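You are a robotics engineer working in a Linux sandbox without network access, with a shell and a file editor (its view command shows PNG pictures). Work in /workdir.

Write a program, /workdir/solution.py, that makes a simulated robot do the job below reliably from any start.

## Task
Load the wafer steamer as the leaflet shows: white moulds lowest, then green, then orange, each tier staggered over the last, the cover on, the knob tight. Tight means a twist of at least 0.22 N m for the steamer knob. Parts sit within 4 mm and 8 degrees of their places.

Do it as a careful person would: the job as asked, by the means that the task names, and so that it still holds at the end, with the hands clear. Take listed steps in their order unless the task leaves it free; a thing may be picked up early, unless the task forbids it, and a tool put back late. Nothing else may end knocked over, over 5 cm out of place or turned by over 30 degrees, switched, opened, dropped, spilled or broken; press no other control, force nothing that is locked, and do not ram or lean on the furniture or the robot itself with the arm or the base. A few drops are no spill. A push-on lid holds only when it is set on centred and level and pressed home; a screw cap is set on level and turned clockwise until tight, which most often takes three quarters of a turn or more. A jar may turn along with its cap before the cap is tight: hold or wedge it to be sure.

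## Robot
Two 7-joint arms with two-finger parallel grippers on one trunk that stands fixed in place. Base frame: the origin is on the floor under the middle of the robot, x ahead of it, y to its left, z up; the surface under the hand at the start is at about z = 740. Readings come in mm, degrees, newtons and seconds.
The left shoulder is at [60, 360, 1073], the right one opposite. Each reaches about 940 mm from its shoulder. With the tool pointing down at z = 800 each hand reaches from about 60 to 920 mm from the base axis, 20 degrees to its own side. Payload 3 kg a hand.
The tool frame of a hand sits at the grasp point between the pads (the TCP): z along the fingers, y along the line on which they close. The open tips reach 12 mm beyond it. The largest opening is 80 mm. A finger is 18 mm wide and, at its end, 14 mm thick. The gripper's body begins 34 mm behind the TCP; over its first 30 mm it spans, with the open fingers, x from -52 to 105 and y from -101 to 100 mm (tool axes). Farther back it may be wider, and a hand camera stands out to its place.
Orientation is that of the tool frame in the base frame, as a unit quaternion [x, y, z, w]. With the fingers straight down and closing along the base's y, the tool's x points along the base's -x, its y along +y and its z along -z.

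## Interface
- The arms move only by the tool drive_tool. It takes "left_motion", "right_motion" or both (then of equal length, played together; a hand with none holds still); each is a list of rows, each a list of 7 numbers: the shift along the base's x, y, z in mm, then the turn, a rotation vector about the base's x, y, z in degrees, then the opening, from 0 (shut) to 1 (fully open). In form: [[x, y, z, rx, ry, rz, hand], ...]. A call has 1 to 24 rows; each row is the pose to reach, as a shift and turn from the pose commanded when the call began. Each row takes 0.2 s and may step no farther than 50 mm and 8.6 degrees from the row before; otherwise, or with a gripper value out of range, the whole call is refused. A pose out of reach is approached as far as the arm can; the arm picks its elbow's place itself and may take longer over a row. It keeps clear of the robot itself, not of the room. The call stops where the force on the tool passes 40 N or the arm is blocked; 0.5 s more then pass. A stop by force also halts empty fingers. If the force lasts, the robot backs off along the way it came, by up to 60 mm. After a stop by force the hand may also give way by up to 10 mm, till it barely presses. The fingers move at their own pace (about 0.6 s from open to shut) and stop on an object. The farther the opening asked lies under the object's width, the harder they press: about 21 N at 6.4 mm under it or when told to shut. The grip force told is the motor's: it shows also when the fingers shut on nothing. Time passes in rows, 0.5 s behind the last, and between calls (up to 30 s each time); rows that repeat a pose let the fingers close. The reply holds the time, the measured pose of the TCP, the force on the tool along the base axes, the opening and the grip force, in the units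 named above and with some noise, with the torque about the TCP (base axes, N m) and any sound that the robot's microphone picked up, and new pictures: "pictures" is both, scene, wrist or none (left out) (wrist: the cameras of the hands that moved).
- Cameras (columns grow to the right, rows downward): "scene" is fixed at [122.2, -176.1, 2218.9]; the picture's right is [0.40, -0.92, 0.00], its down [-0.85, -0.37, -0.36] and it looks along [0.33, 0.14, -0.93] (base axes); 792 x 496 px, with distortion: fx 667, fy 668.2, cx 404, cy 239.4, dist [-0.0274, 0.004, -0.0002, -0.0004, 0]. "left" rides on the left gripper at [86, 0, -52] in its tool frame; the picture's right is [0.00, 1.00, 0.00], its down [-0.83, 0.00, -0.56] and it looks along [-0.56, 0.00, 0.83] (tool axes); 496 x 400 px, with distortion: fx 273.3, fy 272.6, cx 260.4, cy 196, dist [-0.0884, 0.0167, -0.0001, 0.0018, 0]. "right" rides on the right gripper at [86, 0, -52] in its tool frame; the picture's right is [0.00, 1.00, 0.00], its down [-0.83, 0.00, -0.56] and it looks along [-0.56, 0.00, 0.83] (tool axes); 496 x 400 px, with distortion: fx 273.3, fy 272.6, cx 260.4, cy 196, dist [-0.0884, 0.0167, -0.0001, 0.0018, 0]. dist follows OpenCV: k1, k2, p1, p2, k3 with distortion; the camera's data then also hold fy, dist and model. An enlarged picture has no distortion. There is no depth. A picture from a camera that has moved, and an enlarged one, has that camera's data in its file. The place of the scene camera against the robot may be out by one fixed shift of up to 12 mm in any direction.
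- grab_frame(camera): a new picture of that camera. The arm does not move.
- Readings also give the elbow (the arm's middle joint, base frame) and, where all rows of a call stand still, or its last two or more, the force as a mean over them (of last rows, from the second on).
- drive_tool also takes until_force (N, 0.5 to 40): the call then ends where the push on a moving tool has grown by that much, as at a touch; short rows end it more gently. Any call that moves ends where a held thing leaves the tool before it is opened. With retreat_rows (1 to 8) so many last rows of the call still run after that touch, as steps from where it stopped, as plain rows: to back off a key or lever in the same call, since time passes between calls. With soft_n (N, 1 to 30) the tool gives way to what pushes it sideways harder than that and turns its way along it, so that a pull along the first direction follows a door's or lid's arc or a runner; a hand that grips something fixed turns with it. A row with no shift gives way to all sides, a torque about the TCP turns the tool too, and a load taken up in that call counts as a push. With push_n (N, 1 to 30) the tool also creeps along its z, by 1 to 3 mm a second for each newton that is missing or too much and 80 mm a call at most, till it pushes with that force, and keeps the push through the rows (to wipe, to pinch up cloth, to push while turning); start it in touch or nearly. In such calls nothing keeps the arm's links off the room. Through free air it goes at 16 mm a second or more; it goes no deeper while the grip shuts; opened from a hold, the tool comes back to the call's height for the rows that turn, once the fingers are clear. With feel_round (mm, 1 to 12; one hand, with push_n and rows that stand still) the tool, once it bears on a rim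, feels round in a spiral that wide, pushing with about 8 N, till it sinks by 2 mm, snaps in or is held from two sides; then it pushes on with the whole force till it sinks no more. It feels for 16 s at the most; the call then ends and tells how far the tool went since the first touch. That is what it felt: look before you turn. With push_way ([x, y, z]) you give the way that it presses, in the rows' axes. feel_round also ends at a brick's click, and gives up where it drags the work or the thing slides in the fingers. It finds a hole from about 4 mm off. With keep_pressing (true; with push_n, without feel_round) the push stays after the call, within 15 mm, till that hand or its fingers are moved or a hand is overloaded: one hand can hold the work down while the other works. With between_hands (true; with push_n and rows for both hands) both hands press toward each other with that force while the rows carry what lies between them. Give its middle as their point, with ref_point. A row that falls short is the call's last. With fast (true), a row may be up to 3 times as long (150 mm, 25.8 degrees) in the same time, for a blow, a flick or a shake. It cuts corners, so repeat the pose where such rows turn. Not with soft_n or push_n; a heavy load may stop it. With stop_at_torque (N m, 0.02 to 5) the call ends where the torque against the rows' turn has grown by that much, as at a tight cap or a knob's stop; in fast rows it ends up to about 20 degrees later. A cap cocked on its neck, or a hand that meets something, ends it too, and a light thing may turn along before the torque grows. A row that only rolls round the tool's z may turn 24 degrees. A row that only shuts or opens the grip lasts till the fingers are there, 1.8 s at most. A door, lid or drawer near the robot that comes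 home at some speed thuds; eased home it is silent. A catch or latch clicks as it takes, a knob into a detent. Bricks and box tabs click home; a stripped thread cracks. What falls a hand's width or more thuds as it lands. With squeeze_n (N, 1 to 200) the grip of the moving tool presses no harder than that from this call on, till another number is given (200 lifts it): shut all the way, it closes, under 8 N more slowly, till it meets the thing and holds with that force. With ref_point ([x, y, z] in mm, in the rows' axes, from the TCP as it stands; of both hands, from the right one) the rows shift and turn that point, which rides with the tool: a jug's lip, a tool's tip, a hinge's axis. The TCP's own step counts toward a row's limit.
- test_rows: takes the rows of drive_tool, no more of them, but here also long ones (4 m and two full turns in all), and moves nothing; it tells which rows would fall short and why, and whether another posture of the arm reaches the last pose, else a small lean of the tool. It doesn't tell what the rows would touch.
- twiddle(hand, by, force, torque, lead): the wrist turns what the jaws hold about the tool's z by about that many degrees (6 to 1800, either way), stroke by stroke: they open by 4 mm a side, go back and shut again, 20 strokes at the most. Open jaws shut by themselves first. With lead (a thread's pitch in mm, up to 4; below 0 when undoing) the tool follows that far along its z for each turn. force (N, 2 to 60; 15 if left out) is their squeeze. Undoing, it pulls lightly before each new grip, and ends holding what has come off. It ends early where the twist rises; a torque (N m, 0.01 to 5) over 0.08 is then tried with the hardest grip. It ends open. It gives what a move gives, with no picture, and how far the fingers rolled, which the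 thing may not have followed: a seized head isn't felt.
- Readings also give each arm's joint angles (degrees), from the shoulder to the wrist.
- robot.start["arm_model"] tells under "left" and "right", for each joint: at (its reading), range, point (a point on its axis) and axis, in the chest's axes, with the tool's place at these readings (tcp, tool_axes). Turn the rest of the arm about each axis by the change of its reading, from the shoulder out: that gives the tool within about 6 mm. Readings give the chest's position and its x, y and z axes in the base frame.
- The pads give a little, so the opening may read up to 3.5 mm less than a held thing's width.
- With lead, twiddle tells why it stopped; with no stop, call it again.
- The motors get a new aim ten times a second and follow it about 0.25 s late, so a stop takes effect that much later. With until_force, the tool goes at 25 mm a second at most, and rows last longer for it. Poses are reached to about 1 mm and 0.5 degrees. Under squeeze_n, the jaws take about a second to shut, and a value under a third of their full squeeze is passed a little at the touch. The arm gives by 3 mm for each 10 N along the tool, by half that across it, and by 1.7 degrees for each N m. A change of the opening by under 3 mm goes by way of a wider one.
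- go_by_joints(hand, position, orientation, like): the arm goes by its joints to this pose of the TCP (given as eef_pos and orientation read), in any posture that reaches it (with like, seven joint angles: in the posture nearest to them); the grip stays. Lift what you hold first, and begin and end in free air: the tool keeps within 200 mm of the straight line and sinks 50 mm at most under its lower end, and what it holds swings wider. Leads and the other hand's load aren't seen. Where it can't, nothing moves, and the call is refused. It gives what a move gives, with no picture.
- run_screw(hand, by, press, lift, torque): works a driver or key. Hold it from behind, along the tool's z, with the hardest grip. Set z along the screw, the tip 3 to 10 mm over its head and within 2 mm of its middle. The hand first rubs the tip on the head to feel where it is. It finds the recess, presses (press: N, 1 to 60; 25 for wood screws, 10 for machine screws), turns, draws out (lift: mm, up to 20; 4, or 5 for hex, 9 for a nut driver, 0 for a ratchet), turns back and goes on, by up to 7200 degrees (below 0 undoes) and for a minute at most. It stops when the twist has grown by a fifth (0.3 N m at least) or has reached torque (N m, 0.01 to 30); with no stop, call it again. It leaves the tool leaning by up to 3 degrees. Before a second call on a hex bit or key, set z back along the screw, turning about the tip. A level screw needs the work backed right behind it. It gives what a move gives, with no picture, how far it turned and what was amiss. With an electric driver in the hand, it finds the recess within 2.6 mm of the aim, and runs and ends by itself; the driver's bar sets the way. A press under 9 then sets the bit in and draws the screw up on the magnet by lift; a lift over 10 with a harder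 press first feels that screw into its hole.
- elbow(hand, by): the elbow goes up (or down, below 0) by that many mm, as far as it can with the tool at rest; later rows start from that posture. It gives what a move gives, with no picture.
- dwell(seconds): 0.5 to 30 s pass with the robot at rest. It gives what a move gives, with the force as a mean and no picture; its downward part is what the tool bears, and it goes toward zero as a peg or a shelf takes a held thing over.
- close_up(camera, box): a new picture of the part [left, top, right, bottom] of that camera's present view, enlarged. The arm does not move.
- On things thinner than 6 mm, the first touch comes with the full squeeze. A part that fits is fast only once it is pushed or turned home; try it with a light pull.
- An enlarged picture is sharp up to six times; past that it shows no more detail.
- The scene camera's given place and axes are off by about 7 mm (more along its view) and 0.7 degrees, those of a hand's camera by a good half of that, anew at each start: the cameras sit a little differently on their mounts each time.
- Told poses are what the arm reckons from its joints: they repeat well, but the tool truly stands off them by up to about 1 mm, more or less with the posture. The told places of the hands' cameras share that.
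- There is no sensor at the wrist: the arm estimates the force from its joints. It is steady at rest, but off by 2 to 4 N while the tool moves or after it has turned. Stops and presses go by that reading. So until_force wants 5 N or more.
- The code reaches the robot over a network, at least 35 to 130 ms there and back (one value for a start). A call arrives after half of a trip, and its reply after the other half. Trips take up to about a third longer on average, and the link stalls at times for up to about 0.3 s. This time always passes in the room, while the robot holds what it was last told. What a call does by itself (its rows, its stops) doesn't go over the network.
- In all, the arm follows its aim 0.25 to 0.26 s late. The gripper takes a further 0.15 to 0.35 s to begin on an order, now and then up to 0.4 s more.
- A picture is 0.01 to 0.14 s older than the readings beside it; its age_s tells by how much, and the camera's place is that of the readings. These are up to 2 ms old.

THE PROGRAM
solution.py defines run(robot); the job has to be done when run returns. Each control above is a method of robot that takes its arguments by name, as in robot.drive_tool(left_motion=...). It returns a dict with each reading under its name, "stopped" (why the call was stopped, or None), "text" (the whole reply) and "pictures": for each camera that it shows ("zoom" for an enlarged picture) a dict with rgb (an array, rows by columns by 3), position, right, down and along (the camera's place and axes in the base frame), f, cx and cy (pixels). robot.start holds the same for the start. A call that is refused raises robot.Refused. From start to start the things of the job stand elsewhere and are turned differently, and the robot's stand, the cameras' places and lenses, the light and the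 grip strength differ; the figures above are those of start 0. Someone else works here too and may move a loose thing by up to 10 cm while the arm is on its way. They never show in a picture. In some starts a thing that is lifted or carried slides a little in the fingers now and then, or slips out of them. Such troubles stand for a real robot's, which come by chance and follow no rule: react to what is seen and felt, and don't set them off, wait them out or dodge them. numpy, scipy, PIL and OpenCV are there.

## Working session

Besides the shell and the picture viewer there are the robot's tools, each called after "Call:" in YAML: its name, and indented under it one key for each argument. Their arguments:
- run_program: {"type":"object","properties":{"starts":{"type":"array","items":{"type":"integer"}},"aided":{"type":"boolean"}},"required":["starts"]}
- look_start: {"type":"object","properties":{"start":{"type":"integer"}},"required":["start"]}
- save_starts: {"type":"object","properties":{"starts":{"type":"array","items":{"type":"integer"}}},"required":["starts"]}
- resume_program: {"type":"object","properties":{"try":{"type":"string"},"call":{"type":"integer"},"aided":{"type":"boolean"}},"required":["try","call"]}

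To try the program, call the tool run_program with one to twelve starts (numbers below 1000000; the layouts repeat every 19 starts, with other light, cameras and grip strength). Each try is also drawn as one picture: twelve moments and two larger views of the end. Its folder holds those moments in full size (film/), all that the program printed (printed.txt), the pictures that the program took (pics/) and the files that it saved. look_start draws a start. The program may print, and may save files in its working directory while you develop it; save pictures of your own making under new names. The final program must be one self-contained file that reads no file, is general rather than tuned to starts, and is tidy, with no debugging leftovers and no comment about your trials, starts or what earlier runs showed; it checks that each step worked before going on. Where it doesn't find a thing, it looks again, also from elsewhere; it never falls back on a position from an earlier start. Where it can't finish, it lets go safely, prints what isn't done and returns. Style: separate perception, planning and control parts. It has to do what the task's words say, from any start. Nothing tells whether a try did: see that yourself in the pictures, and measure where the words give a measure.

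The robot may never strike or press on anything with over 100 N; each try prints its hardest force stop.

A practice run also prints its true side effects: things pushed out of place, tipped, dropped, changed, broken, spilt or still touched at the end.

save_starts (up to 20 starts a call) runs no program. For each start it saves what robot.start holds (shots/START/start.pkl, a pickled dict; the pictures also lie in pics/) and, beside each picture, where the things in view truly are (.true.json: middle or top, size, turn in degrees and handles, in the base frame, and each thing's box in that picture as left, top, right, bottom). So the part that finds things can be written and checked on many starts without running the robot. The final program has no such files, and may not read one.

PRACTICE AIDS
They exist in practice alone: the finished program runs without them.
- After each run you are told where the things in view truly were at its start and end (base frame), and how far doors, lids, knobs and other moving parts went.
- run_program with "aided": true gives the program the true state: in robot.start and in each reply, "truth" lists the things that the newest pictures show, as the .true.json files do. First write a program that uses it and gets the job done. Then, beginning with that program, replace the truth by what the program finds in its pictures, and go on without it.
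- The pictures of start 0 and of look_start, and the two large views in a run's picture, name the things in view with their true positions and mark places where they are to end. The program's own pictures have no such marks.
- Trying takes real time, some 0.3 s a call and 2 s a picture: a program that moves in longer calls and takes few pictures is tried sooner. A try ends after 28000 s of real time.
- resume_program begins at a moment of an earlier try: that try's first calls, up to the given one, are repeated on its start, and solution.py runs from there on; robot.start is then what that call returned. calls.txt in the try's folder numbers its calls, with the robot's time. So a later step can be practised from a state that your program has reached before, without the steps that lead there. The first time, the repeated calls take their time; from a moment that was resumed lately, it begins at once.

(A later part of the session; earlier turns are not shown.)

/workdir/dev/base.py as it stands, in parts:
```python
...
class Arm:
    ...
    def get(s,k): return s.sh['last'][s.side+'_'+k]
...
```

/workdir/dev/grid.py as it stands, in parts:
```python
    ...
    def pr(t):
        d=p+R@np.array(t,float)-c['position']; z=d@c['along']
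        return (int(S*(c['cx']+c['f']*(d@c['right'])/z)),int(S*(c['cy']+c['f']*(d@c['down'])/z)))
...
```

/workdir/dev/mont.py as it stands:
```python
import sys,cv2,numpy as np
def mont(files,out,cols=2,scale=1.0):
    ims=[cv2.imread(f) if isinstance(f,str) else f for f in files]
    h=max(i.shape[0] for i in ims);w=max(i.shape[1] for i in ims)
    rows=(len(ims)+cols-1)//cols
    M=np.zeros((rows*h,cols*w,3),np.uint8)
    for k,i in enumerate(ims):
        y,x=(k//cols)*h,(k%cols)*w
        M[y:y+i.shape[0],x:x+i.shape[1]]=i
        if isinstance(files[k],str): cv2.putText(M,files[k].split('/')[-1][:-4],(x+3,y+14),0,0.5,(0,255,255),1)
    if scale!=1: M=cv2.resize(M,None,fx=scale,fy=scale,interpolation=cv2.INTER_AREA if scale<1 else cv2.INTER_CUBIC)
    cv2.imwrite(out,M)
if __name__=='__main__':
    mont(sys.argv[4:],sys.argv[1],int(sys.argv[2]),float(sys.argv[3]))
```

View /workdir/pics/a.png

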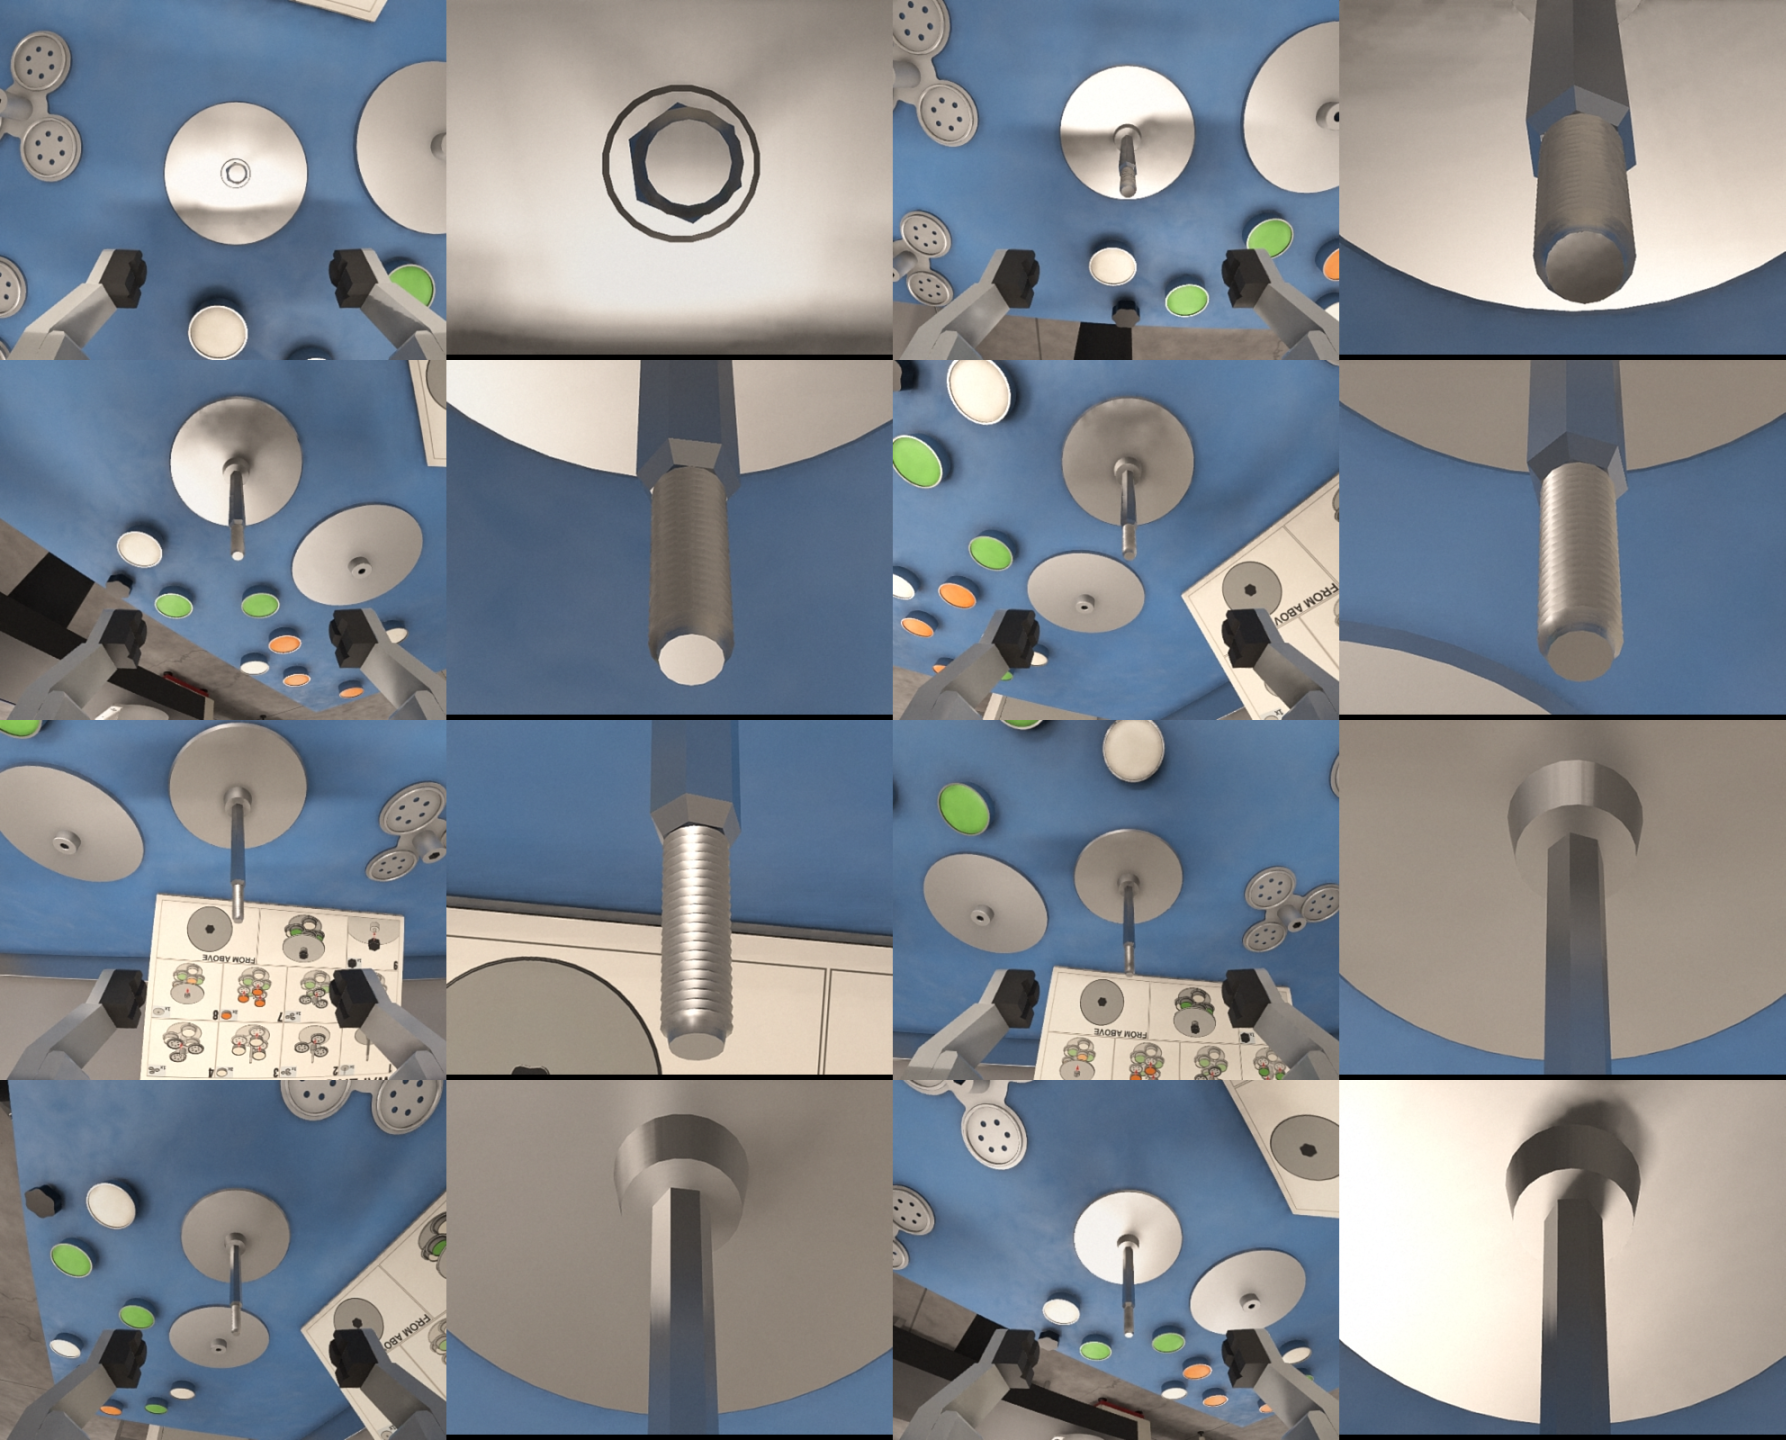

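View /workdir/pics/b.png

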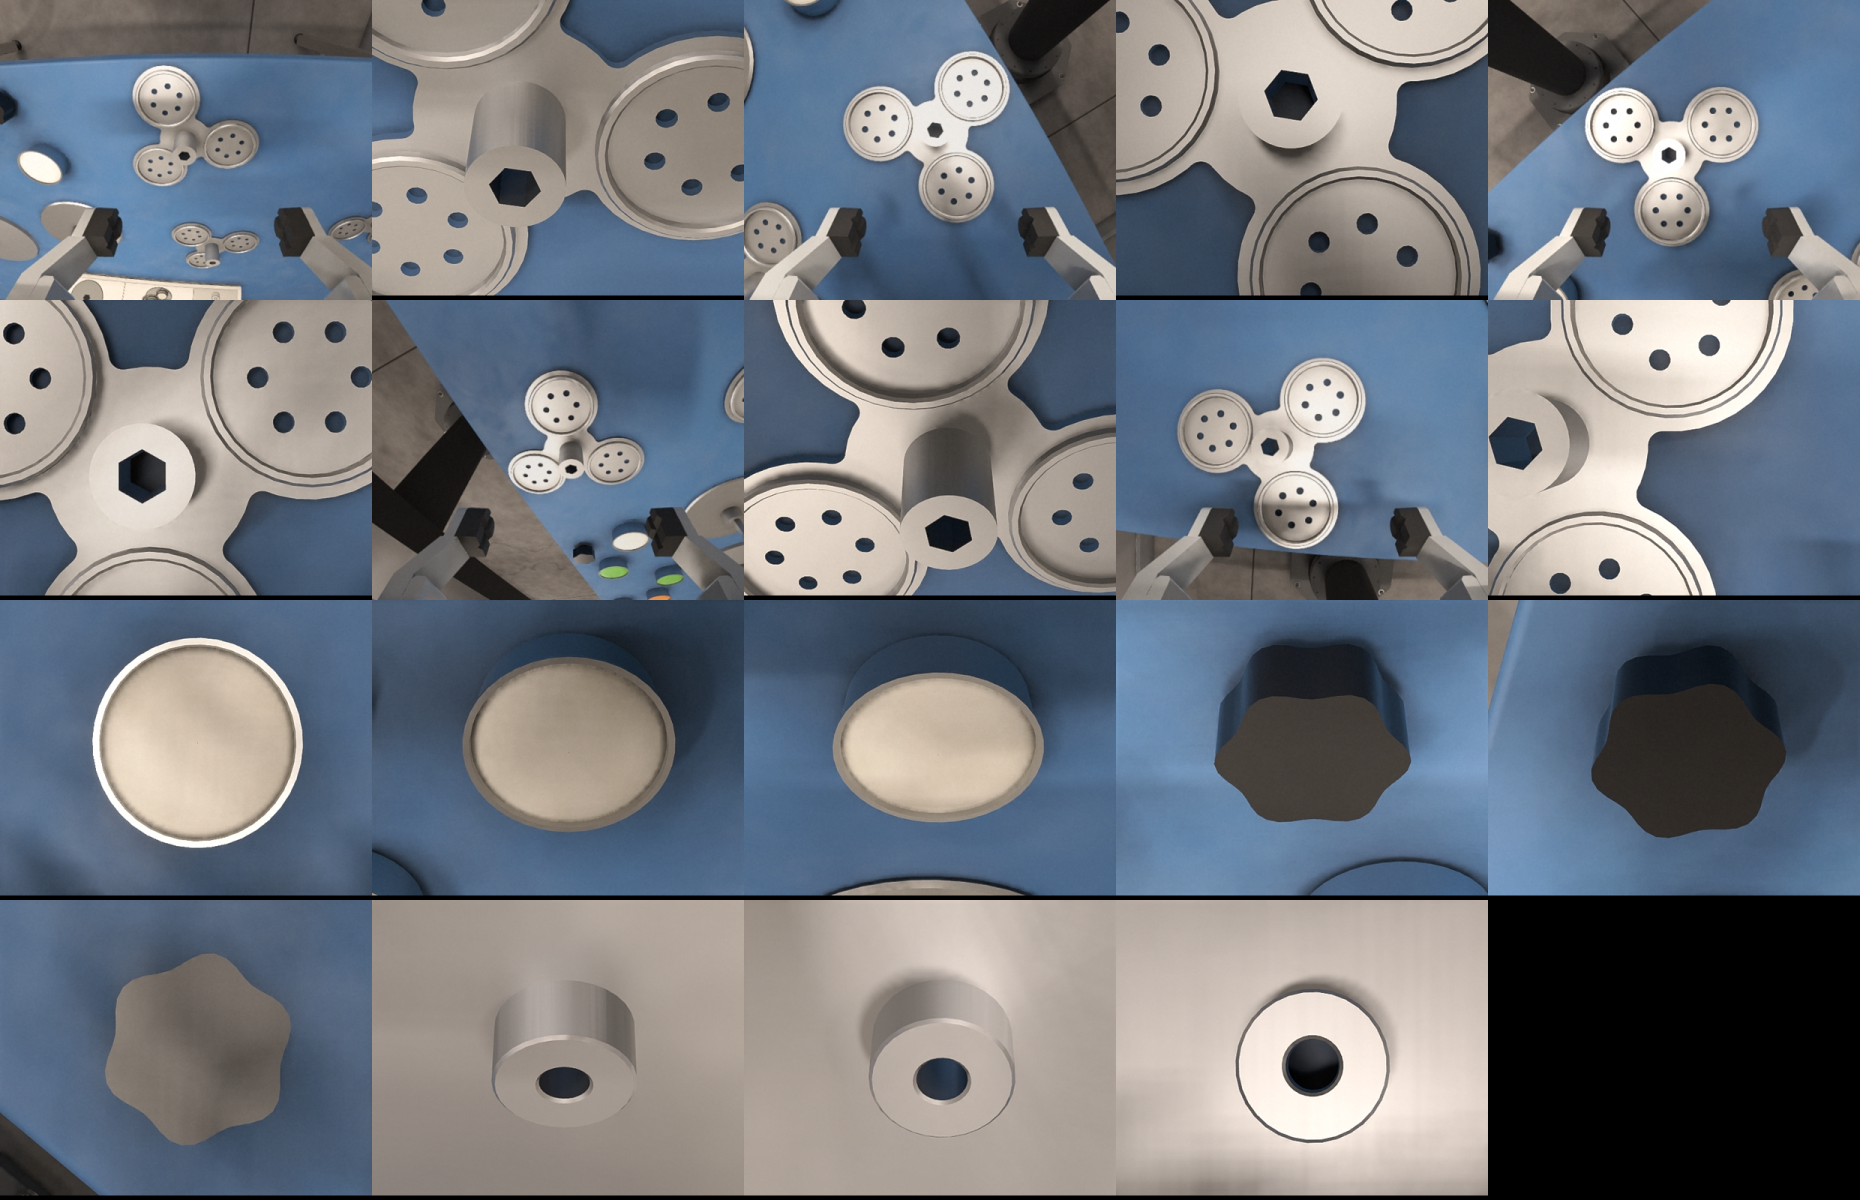

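```bash
cd /workdir; cat > dev/meas.py <<'E'
import pickle,numpy as np,cv2,sys
from scipy.spatial.transform import Rotation as Rot
from scipy.optimize import least_squares
from scipy.ndimage import map_coordinates, gaussian_filter1d
log=pickle.load(open('runs/004_start0/log.pkl','rb'))
def proj(pic,X,c):
    A=np.stack([pic['right'],pic['down'],pic['along']],1)
    q=(X-pic['position'])@A
    q=(q-c[:3])@Rot.from_rotvec(np.radians(c[3:])).as_matrix()
    x,y=q[:,0]/q[:,2],q[:,1]/q[:,2]
    if 'dist' in pic:
        k1,k2,p1,p2,k3=pic['dist'];r=x*x+y*y;g=1+k1*r+k2*r*r
        x,y=x*g+2*p1*x*y+p2*(r+2*x*x),y*g+p1*(r+2*y*y)+2*p2*x*y
    return np.stack([pic['cx']+pic['f']*x,pic['cy']+pic.get('fy',pic['f'])*y],1)
def circ(x,y,z,r,n=60):
    a=np.arange(n)*2*np.pi/n; return np.stack([x+r*np.cos(a),y+r*np.sin(a),z+0*a],1)
def edges(pic,P,rng,img):
    t=np.roll(P,-1,0)-np.roll(P,1,0); n=np.stack([t[:,1],-t[:,0]],1); n/=np.linalg.norm(n,axis=1)[:,None]
    if ((P-P.mean(0))*n).sum()<0:n=-n
    s=np.arange(-rng,rng+.01,.25); Q=P[:,None]+s[None,:,None]*n[:,None]
    v=map_coordinates(img,[Q[...,1],Q[...,0]],order=1,mode='nearest'); g=-gaussian_filter1d(v,3,axis=1,order=1)
    k=g.argmax(1); return P+s[k][:,None]*n,n,g.max(1)
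def chan(pic):
    f=pic['rgb'].astype(float); return f[...,0]-0.8*f[...,2]
if __name__=='__main__':
  M=[(540,-9),(706,-394),(474,-316),(495,-103),(589,-181),(561,-287)]
  T=[[x,y,758,26.5] for x,y in M]+[[686,-14,745,68],[727,-209,745,86]]
  obs=[];c0=np.zeros(6)
  for i,l in enumerate(log):
    if l['side']!='left':continue
    pic=l['pic'];img=chan(pic);H,W=img.shape
    for j,t in enumerate(T):
        if (np.array(t[:3])-pic['position'])@pic['along']<60 or np.linalg.norm(np.array(t[:3])-pic['position'])>420: continue
        P=proj(pic,circ(*t),c0)
        if P.min()<8 or P[:,0].max()>W-8 or P[:,1].max()>H-8: continue
        if not l['size'] and ((P[:,1]>262)&(abs(P[:,0]-265)>90)).any(): continue
        x=np.array([t[0],t[1],t[3]],float);f=lambda x:proj(pic,circ(x[0],x[1],t[2],x[2]),c0)
        for rng in (8,4,2):
            E,n,g=edges(pic,f(x),rng*pic['f']/273,img)
            s=least_squares(lambda x:((f(x)-E)*n).sum(1),x,loss='cauchy',f_scale=rng/6*pic['f']/273);x=s.x
        obs.append((i,j,E,n,np.median(abs(s.fun))))
  js=sorted({o[1] for o in obs})
  def res(v):
    out=[]
    for i,j,E,n,_ in obs:
        t=v[6+4*js.index(j):][:4];pic=log[i]['pic']
        out.append(((proj(pic,circ(*t),v[:6])-E)*n).sum(1)*273/pic['f'])
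    return np.concatenate(out+[0.05*(v[6:]-v0[6:])])
  v0=np.concatenate([c0]+[T[j] for j in js])
  s=least_squares(res,v0,loss='soft_l1',f_scale=.3)
  np.set_printoptions(precision=2,suppress=True)
  print(s.x[:6]);print(s.x[6:].reshape(-1,4))
  print([(o[0],o[1],round(float(o[4]),2),round(float(np.median(abs(r))),2)) for o,r in zip(obs,s.fun[:60*len(obs)].reshape(-1,60))])
  np.save('dev/c0.npy',s.x[:6])
E
python3 dev/meas.py
```

```text
[-1.41 -0.42 -1.42 -0.53  0.05  0.17]
[[ 540.99   -9.7   757.     26.95]
 [ 495.99 -103.47  756.94   27.16]
 [ 589.88 -182.26  756.29   27.07]
 [ 686.75  -14.32  740.48   67.22]
 [ 727.36 -208.67  744.53   84.44]]
[(0, 0, 0.02, 0.33), (10, 6, 0.01, 0.17), (12, 0, 0.01, 0.16), (12, 3, 0.04, 0.11), (12, 6, 0.02, 0.32), (14, 0, 0.02, 0.1), (14, 4, 0.02, 0.18), (14, 6, 0.17, 0.34), (16, 4, 0.01, 0.07), (16, 6, 0.19, 0.2), (20, 4, 0.01, 0.12), (20, 6, 0.23, 0.34), (20, 7, 0.22, 0.05), (22, 0, 0.02, 0.11), (22, 3, 0.01, 0.12), (22, 6, 0.21, 0.4), (24, 6, 0.23, 0.3), (26, 0, 0.15, 0.11), (27, 0, 0.36, 0.05), (28, 0, 0.38, 0.1)]
```

Call:
save_starts:
  starts: [19,20,21,22,23,24,25,26,27,38,39,40,41,42,43,44,45,46]

```text
shots/19: start.pkl, pics/000_scene.true.json, pics/000_right.true.json, pics/000_left.true.json
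shots/20: start.pkl, pics/000_scene.true.json, pics/000_right.true.json, pics/000_left.true.json
shots/21: start.pkl, pics/000_scene.true.json, pics/000_right.true.json, pics/000_left.true.json
shots/22: start.pkl, pics/000_scene.true.json, pics/000_right.true.json, pics/000_left.true.json
shots/23: start.pkl, pics/000_scene.true.json, pics/000_right.true.json, pics/000_left.true.json
shots/24: start.pkl, pics/000_scene.true.json, pics/000_right.true.json, pics/000_left.true.json
shots/25: start.pkl, pics/000_scene.true.json, pics/000_right.true.json, pics/000_left.true.json
shots/26: start.pkl, pics/000_scene.true.json, pics/000_right.true.json, pics/000_left.true.json
shots/27: start.pkl, pics/000_scene.true.json, pics/000_right.true.json, pics/000_left.true.json
shots/38: start.pkl, pics/000_scene.true.json, pics/000_right.true.json, pics/000_left.true.json
shots/39: start.pkl, pics/000_scene.true.json, pics/000_right.true.json, pics/000_left.true.json
shots/40: start.pkl, pics/000_scene.true.json, pics/000_right.true.json, pics/000_left.true.json
shots/41: start.pkl, pics/000_scene.true.json, pics/000_right.true.json, pics/000_left.true.json
shots/42: start.pkl, pics/000_scene.true.json, pics/000_right.true.json, pics/000_left.true.json
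shots/43: start.pkl, pics/000_scene.true.json, pics/000_right.true.json, pics/000_left.true.json
shots/44: start.pkl, pics/000_scene.true.json, pics/000_right.true.json, pics/000_left.true.json
shots/45: start.pkl, pics/000_scene.true.json, pics/000_right.true.json, pics/000_left.true.json
shots/46: start.pkl, pics/000_scene.true.json, pics/000_right.true.json, pics/000_left.true.json
```

```bash
cd /workdir; python3 - <<'E'
import pickle,sys,os,json,numpy as np
sys.path.insert(0,'dev')
from mont import mont
S=sorted(int(s) for s in os.listdir('shots'))
mont([f'shots/{s}/pics/000_{c}.png' for s in S for c in ('left','right')],'pics/a.png',8,0.45)
for s in S:
    d=pickle.load(open(f'shots/{s}/start.pkl','rb')); t=json.load(open(f'shots/{s}/pics/000_scene.true.json'))['things']
    p=d['pictures']['left']
    print(s,d['left_eef_pos'],d['right_eef_pos'],d['chest position'][2],p['f'],p['cx'],p['cy'],t[0]['centre'],t[0]['yaw'],[(x['centre'][:2],x['yaw']) for x in t if x['name']=='leaflet'])
E
```

```text
0 [535.0, 97.4, 996.9] [504.0, -306.8, 1046.9] 1073.1 273.3 260.4 196.0 [686.0, -14.0, 810.0] 162.0 []
1 [605.9, 120.2, 995.7] [490.9, -334.2, 987.9] 1073.0 273.3 260.4 196.0 [586.0, -62.0, 810.0] -100.0 [([938.0, -34.0], -93.0)]
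2 [565.7, 213.8, 999.1] [622.3, -162.5, 1003.0] 1072.8 273.3 260.4 196.0 [605.0, 150.0, 810.0] -90.0 [([914.0, 147.0], -98.0)]
3 [556.6, 329.3, 1036.4] [602.3, -211.4, 1088.1] 1072.9 273.3 260.4 196.0 [805.0, 136.0, 810.0] 13.0 []
4 [495.1, 183.9, 1069.7] [500.6, -238.0, 1017.2] 1073.0 273.3 260.4 196.0 [666.0, 103.0, 810.0] -94.0 []
5 [514.2, 208.0, 1013.2] [499.6, -275.7, 1057.4] 1073.2 273.3 260.4 196.0 [553.0, 90.0, 810.0] -2.0 [([885.0, 128.0], -90.0)]
6 [579.5, 208.2, 1057.1] [579.0, -298.7, 1005.8] 1073.1 273.3 260.4 196.0 [601.0, 40.0, 810.0] -109.0 []
7 [672.3, 163.5, 984.1] [518.8, -288.4, 1003.4] 1073.1 273.3 260.4 196.0 [658.0, 108.0, 810.0] 1.0 [([944.0, -5.0], -89.0)]
8 [622.6, 46.3, 1046.4] [457.4, -425.4, 1087.3] 1073.0 273.3 260.4 196.0 [651.0, -52.0, 810.0] -103.0 [([987.0, 59.0], -95.0)]
19 [579.3, 137.5, 1024.1] [478.8, -316.4, 1075.6] 1073.0 273.3 260.4 196.0 [686.0, -14.0, 810.0] 162.0 [([972.0, 57.0], -99.0)]
20 [502.9, 120.1, 1007.6] [563.8, -394.5, 993.4] 1073.0 273.3 260.4 196.0 [586.0, -61.0, 810.0] -100.0 []
21 [570.8, 220.5, 992.1] [608.9, -282.9, 1075.8] 1073.1 273.3 260.4 196.0 [605.0, 150.0, 810.0] -90.0 [([914.0, 146.0], -98.0)]
22 [548.2, 347.6, 1034.4] [656.7, -157.6, 984.3] 1073.0 273.3 260.4 196.0 [805.0, 136.0, 810.0] 13.0 []
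23 [492.7, 254.8, 1043.8] [611.7, -292.0, 1034.7] 1073.1 273.3 260.4 196.0 [666.0, 103.0, 810.0] -94.0 []
24 [576.4, 195.5, 1056.0] [608.2, -337.7, 1058.7] 1072.9 273.3 260.4 196.0 [553.0, 90.0, 810.0] -2.0 [([885.0, 128.0], -90.0)]
25 [538.8, 241.6, 1071.1] [476.8, -261.5, 1032.0] 1073.0 273.3 260.4 196.0 [601.0, 40.0, 810.0] -109.0 []
26 [639.2, 184.1, 1015.5] [528.5, -240.7, 998.7] 1072.9 273.3 260.4 196.0 [658.0, 108.0, 810.0] 1.0 [([944.0, -5.0], -89.0)]
27 [430.3, 557.7, 1060.2] [415.6, -303.4, 1043.3] 1073.2 273.3 260.4 196.0 [651.0, -52.0, 810.0] -103.0 []
38 [581.0, 161.4, 1050.8] [564.3, -315.8, 993.0] 1073.0 273.3 260.4 196.0 [686.0, -14.0, 810.0] 162.0 []
39 [479.5, 72.3, 1025.9] [525.1, -423.5, 1079.9] 1073.0 273.3 260.4 196.0 [586.0, -61.0, 810.0] -100.0 []
40 [488.0, 280.6, 1039.6] [584.3, -259.4, 999.6] 1073.1 273.3 260.4 196.0 [605.0, 150.0, 810.0] -90.0 []
41 [471.5, 284.8, 1088.7] [523.1, -209.4, 989.3] 1072.7 273.3 260.4 196.0 [805.0, 136.0, 810.0] 13.0 []
42 [618.0, 222.8, 1078.7] [489.5, -178.5, 1056.3] 1073.0 273.3 260.4 196.0 [666.0, 103.0, 810.0] -94.0 []
43 [544.1, 275.0, 993.4] [637.8, -240.0, 1027.9] 1073.0 273.3 260.4 196.0 [553.0, 90.0, 810.0] -2.0 [([885.0, 128.0], -90.0)]
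44 [598.2, 229.2, 1081.5] [487.9, -299.1, 1013.7] 1073.0 273.3 260.4 196.0 [601.0, 40.0, 810.0] -109.0 []
45 [553.4, 220.1, 1049.2] [536.9, -233.8, 1024.3] 1073.1 273.3 260.4 196.0 [658.0, 108.0, 810.0] 1.0 []
46 [407.9, 47.7, 1068.3] [467.0, -324.4, 986.6] 1073.0 273.3 260.4 196.0 [651.0, -52.0, 810.0] -103.0 []
```

View /workdir/pics/a.png

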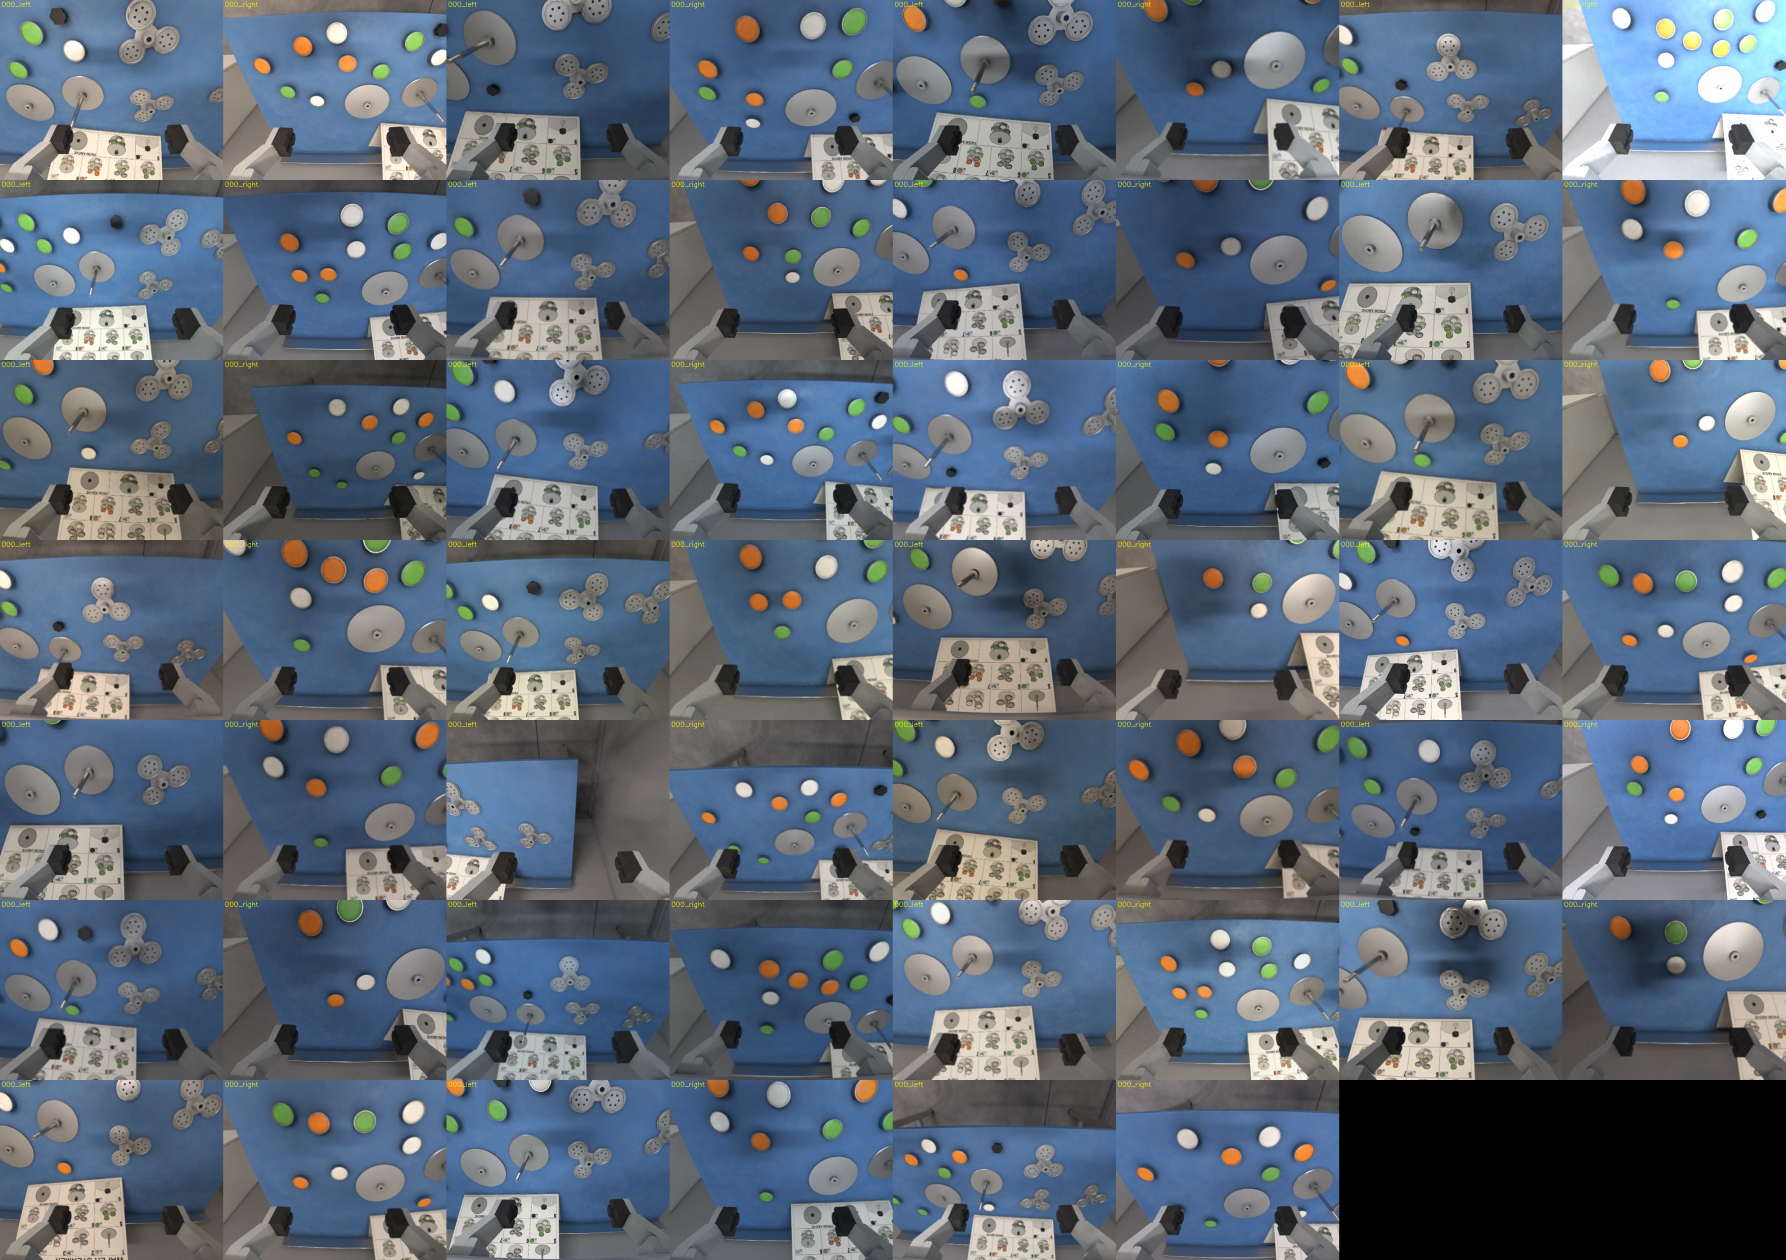

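```bash
cd /workdir; cat > dev/meas2.py <<'E'
import sys; sys.path.insert(0,'dev')
from meas import *
from mont import mont
np.set_printoptions(precision=2,suppress=True)
c=np.load('dev/c0.npy')
def hexa(x,y,z,r,yaw):
    a=np.radians(yaw+60*np.arange(7));V=np.stack([x+r*np.cos(a),y+r*np.sin(a),z+0*a],1)
    return np.concatenate([V[k]+(V[k+1]-V[k])*np.linspace(.08,.92,8)[:,None] for k in range(6)])
def fit(idx,model,x0,names,rngs=(3,2,1,.6),cc=c,ch=lambda p:p['rgb'][...,0].astype(float)):
    x=np.array(x0,float)
    for rng in rngs:
        O=[]
        for i in idx:
            pic=log[i]['pic'];img=ch(pic);H,W=img.shape
            for k,(X,pol) in enumerate(model(x)):
                P=proj(pic,X,cc);E,n,g=edges(pic,P,max(1.5,rng*pic['f']/273),img*pol)
                ok=(P.min(1)>5)&(P[:,0]<W-5)&(P[:,1]<H-5)&(g>.5)
                O.append((pic,k,E,n*ok[:,None]))
        def res(v):
            m=model(v);return np.concatenate([((proj(p,m[k][0],cc)-E)*n).sum(1)*273/p['f'] for p,k,E,n in O]+[.01*(v-x0)])
        s=least_squares(res,x,loss='cauchy',f_scale=rng/3);x=s.x
    print(dict(zip(names.split(),x.round(2).tolist())),np.median(abs(s.fun[s.fun!=0])).round(2));return x
def leaf(v):
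    x,y,yaw,R,rl,zl,Rh,rh,zh,hx,zt,hy=v;o=[]
    for k in range(3):
        a=np.radians(yaw+120*k);cx,cy=x+R*np.cos(a),y+R*np.sin(a);o.append((circ(cx,cy,zl,rl),1))
        for j in range(6):o.append((circ(cx+Rh*np.cos(a+np.radians(30+60*j)),cy+Rh*np.sin(a+np.radians(30+60*j)),zh,rh,12),-1))
    o.append((hexa(x,y,zt,hx,yaw+hy),-1));return o
def ortho(i,o,u,v,half,res,cc=c):
    s=np.arange(-half,half,res);U,V=np.meshgrid(s,s);X=np.array(o)+U.reshape(-1,1)*np.array(u)+V.reshape(-1,1)*np.array(v)
    P=proj(log[i]['pic'],X,cc).reshape(*U.shape,2).astype('f4');im=cv2.remap(log[i]['pic']['rgb'][...,::-1].copy(),P,None,cv2.INTER_CUBIC);ov=im.copy()
    st=10 if half>30 else 5
    for t in range(-int(half)//st*st,int(half)+1,st):
        k=int(round((t+half)/res));cv2.line(ov,(k,0),(k,9999),(0,0,255));cv2.line(ov,(0,k),(9999,k),(0,0,255));cv2.putText(im,str(t),(k,12),0,.35,(0,255,255));cv2.putText(im,str(t),(0,k),0,.35,(0,255,255))
    return cv2.addWeighted(im,.75,ov,.25,0)
if __name__=='__main__':
    x=fit(range(8),leaf,[525,176,170,48,31,742,15,2.5,742,6,772,0],'x y yaw R rl zl Rh rh zh hx zt hy',(5,3,2,1,.6))
    fit([1,7],lambda v:[(circ(*v),1)],[x[0],x[1],x[10],12.5],'hub y z r',(2,1,.5))
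    fit([11],lambda v:[(hexa(v[0],v[1],852,v[2],v[3]),-1)],[686.5,-14.3,5.2,162],'x y r yaw',(2,1,.5,.3))
    fit([13,15,17,19],lambda v:[(circ(*v),1)],[686.5,-14.3,879,3],'tip y z r',(2,1,.5,.3))
    def knob(v):
        a=np.arange(72)*2*np.pi/72;r=v[3]+v[4]*np.cos(6*(a-np.radians(v[5])))+v[6]*np.cos(12*(a-np.radians(v[5])));return [(np.stack([v[0]+r*np.cos(a),v[1]+r*np.sin(a),v[2]+0*a],1),1)]
    fit([29,30,31],knob,[464,-30,759,16.5,1,90,0],'x y z a b yaw b2',ch=chan)
    fit([33,35,37],lambda v:[(circ(*v[:4]),-1)],[727,-209,762,4.5],'x y z r',(8,5,3,2),cc=np.zeros(6))
    fit([37],lambda v:[(circ(v[0],v[1],762,v[2]),-1),(circ(v[0],v[1],762,v[3]),-1)],[727,-209,4.5,12.5],'x y r rh',(5,3,2,1),cc=np.zeros(6))
    mont([ortho(19,[686.6,-14.3,860],[0,1,0],[0,0,-1],25,.1),ortho(21,[686.6,-14.3,760],[0,1,0],[0,0,-1],25,.1),ortho(5,[x[0],x[1],743],[.985,-.174,0],[.174,.985,0],50,.2),
      ortho(21,[686.6,-14.3,756],[0,1,0],[1,0,0],25,.1),ortho(33,[727,-209,762],[0,1,0],[0,0,-1],25,.1,np.zeros(6)),ortho(28,[541-26.5,-9.7,757],[0,1,0],[0,0,-1],30,.12)],'pics/a.png',3)
E
python3 dev/meas2.py
```

```text
{'x': 526.04, 'y': 175.98, 'yaw': 169.66, 'R': 48.75, 'rl': 30.4, 'zl': 740.32, 'Rh': 16.11, 'rh': 2.71, 'zh': 741.51, 'hx': 7.67, 'zt': 771.27, 'hy': 15.53} 0.29
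{'hub': 525.85, 'y': 174.47, 'z': 771.22, 'r': 12.12} 0.07
{'x': 686.55, 'y': -14.46, 'r': 5.57, 'yaw': 161.8} 0.07
{'tip': 686.48, 'y': -14.15, 'z': 879.56, 'r': 3.01} 0.05
{'x': 463.17, 'y': -30.95, 'z': 759.03, 'a': 16.8, 'b': 1.2, 'yaw': 90.45, 'b2': -0.0} 0.08
{'x': 727.27, 'y': -208.96, 'z': 764.44, 'r': 4.75} 0.35
{'x': 726.84, 'y': -209.26, 'r': 5.13, 'rh': 12.87} 0.02
```

View /workdir/pics/a.png

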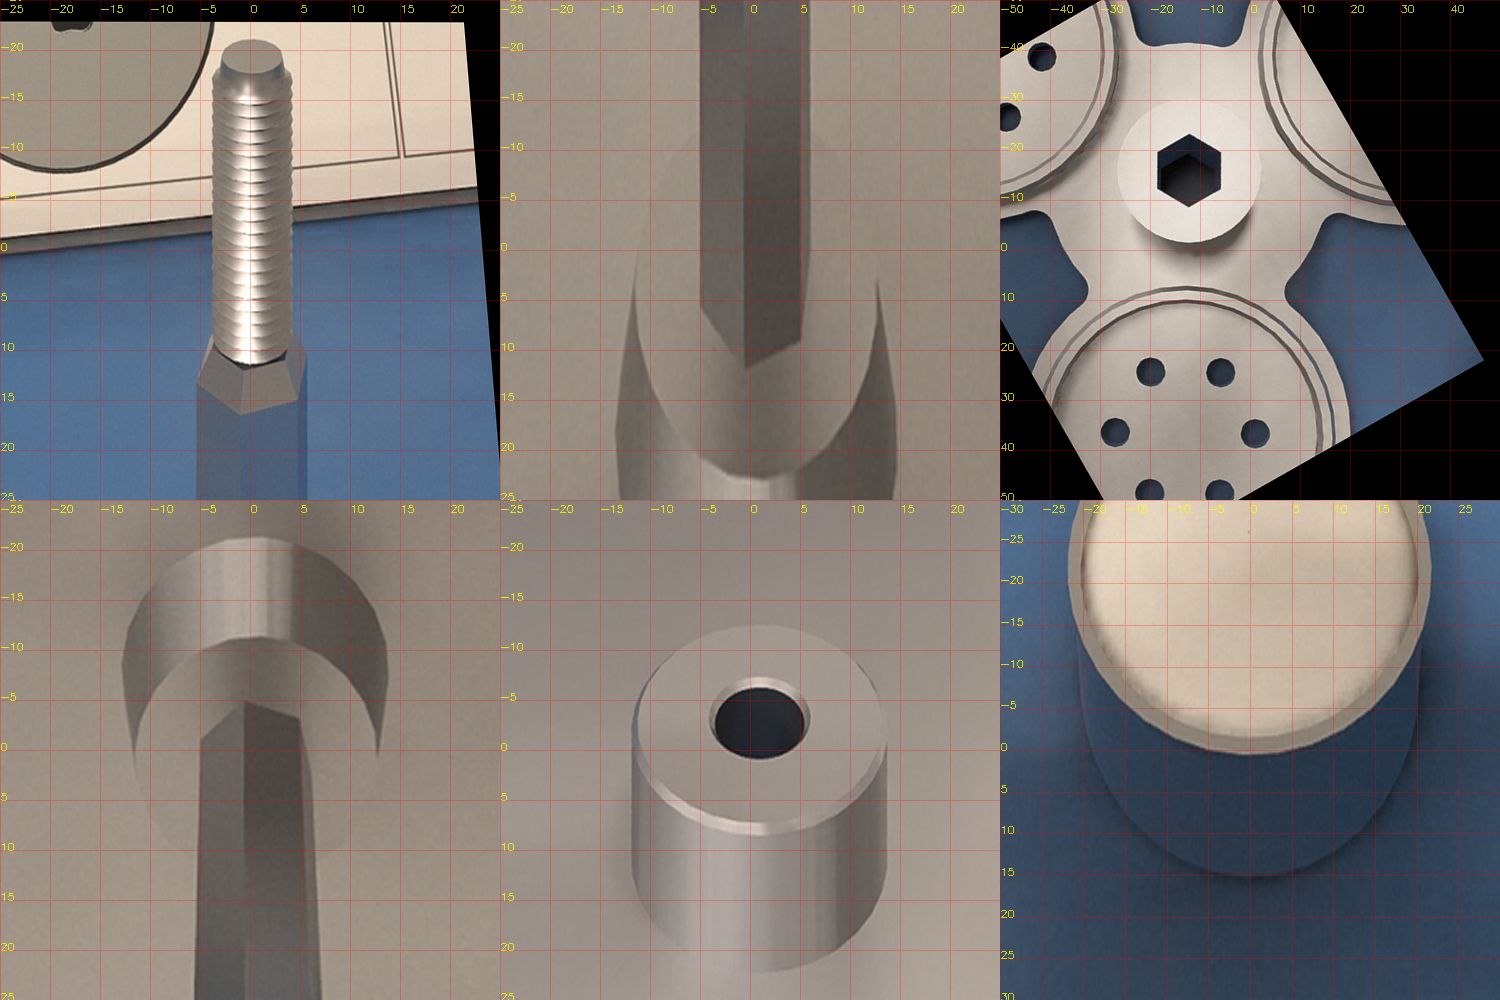

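```bash
cd /workdir; cat > dev/meas3.py <<'E'
import sys; sys.path.insert(0,'dev')
from meas2 import *
x=fit(range(8),leaf,[511,165,80,50,32,742,14,2.7,742,6,772,0],'x y yaw R rl zl Rh rh zh hx zt hy',(3,2,1,.6))
x=fit([2,3,4,5],leaf,x,'x y yaw R rl zl Rh rh zh hx zt hy',(1,.6))
fit([1,7],lambda v:[(circ(*v),1)],[x[0],x[1],x[10],12.],'hub y z r',(2,1,.5))
a=np.radians(x[2]);cx,cy=x[0]+x[3]*np.cos(a),x[1]+x[3]*np.sin(a)
a2=a+np.radians(120);c2=[x[0]+x[3]*np.cos(a2),x[1]+x[3]*np.sin(a2)]
mont([ortho(5,[cx,cy,742],[.985,-.174,0],[.174,.985,0],36,.12),ortho(1,[cx,cy,742],[0,1,0],[1,0,0],36,.12),ortho(7,[cx,cy,742],[.94,-.34,0],[.34,.94,0],36,.12)],'pics/a.png',3)
E
python3 dev/meas3.py
```

```text
{'x': 511.12, 'y': 164.91, 'yaw': 80.48, 'R': 50.25, 'rl': 33.22, 'zl': 741.85, 'Rh': 14.07, 'rh': 2.77, 'zh': 741.88, 'hx': 6.08, 'zt': 771.16, 'hy': -0.17} 0.23
{'x': 511.09, 'y': 164.79, 'yaw': 80.44, 'R': 50.57, 'rl': 33.44, 'zl': 740.77, 'Rh': 14.16, 'rh': 2.8, 'zh': 740.8, 'hx': 6.12, 'zt': 770.22, 'hy': -0.06} 0.03
{'hub': 511.28, 'y': 165.04, 'z': 771.44, 'r': 12.09} 0.08
```

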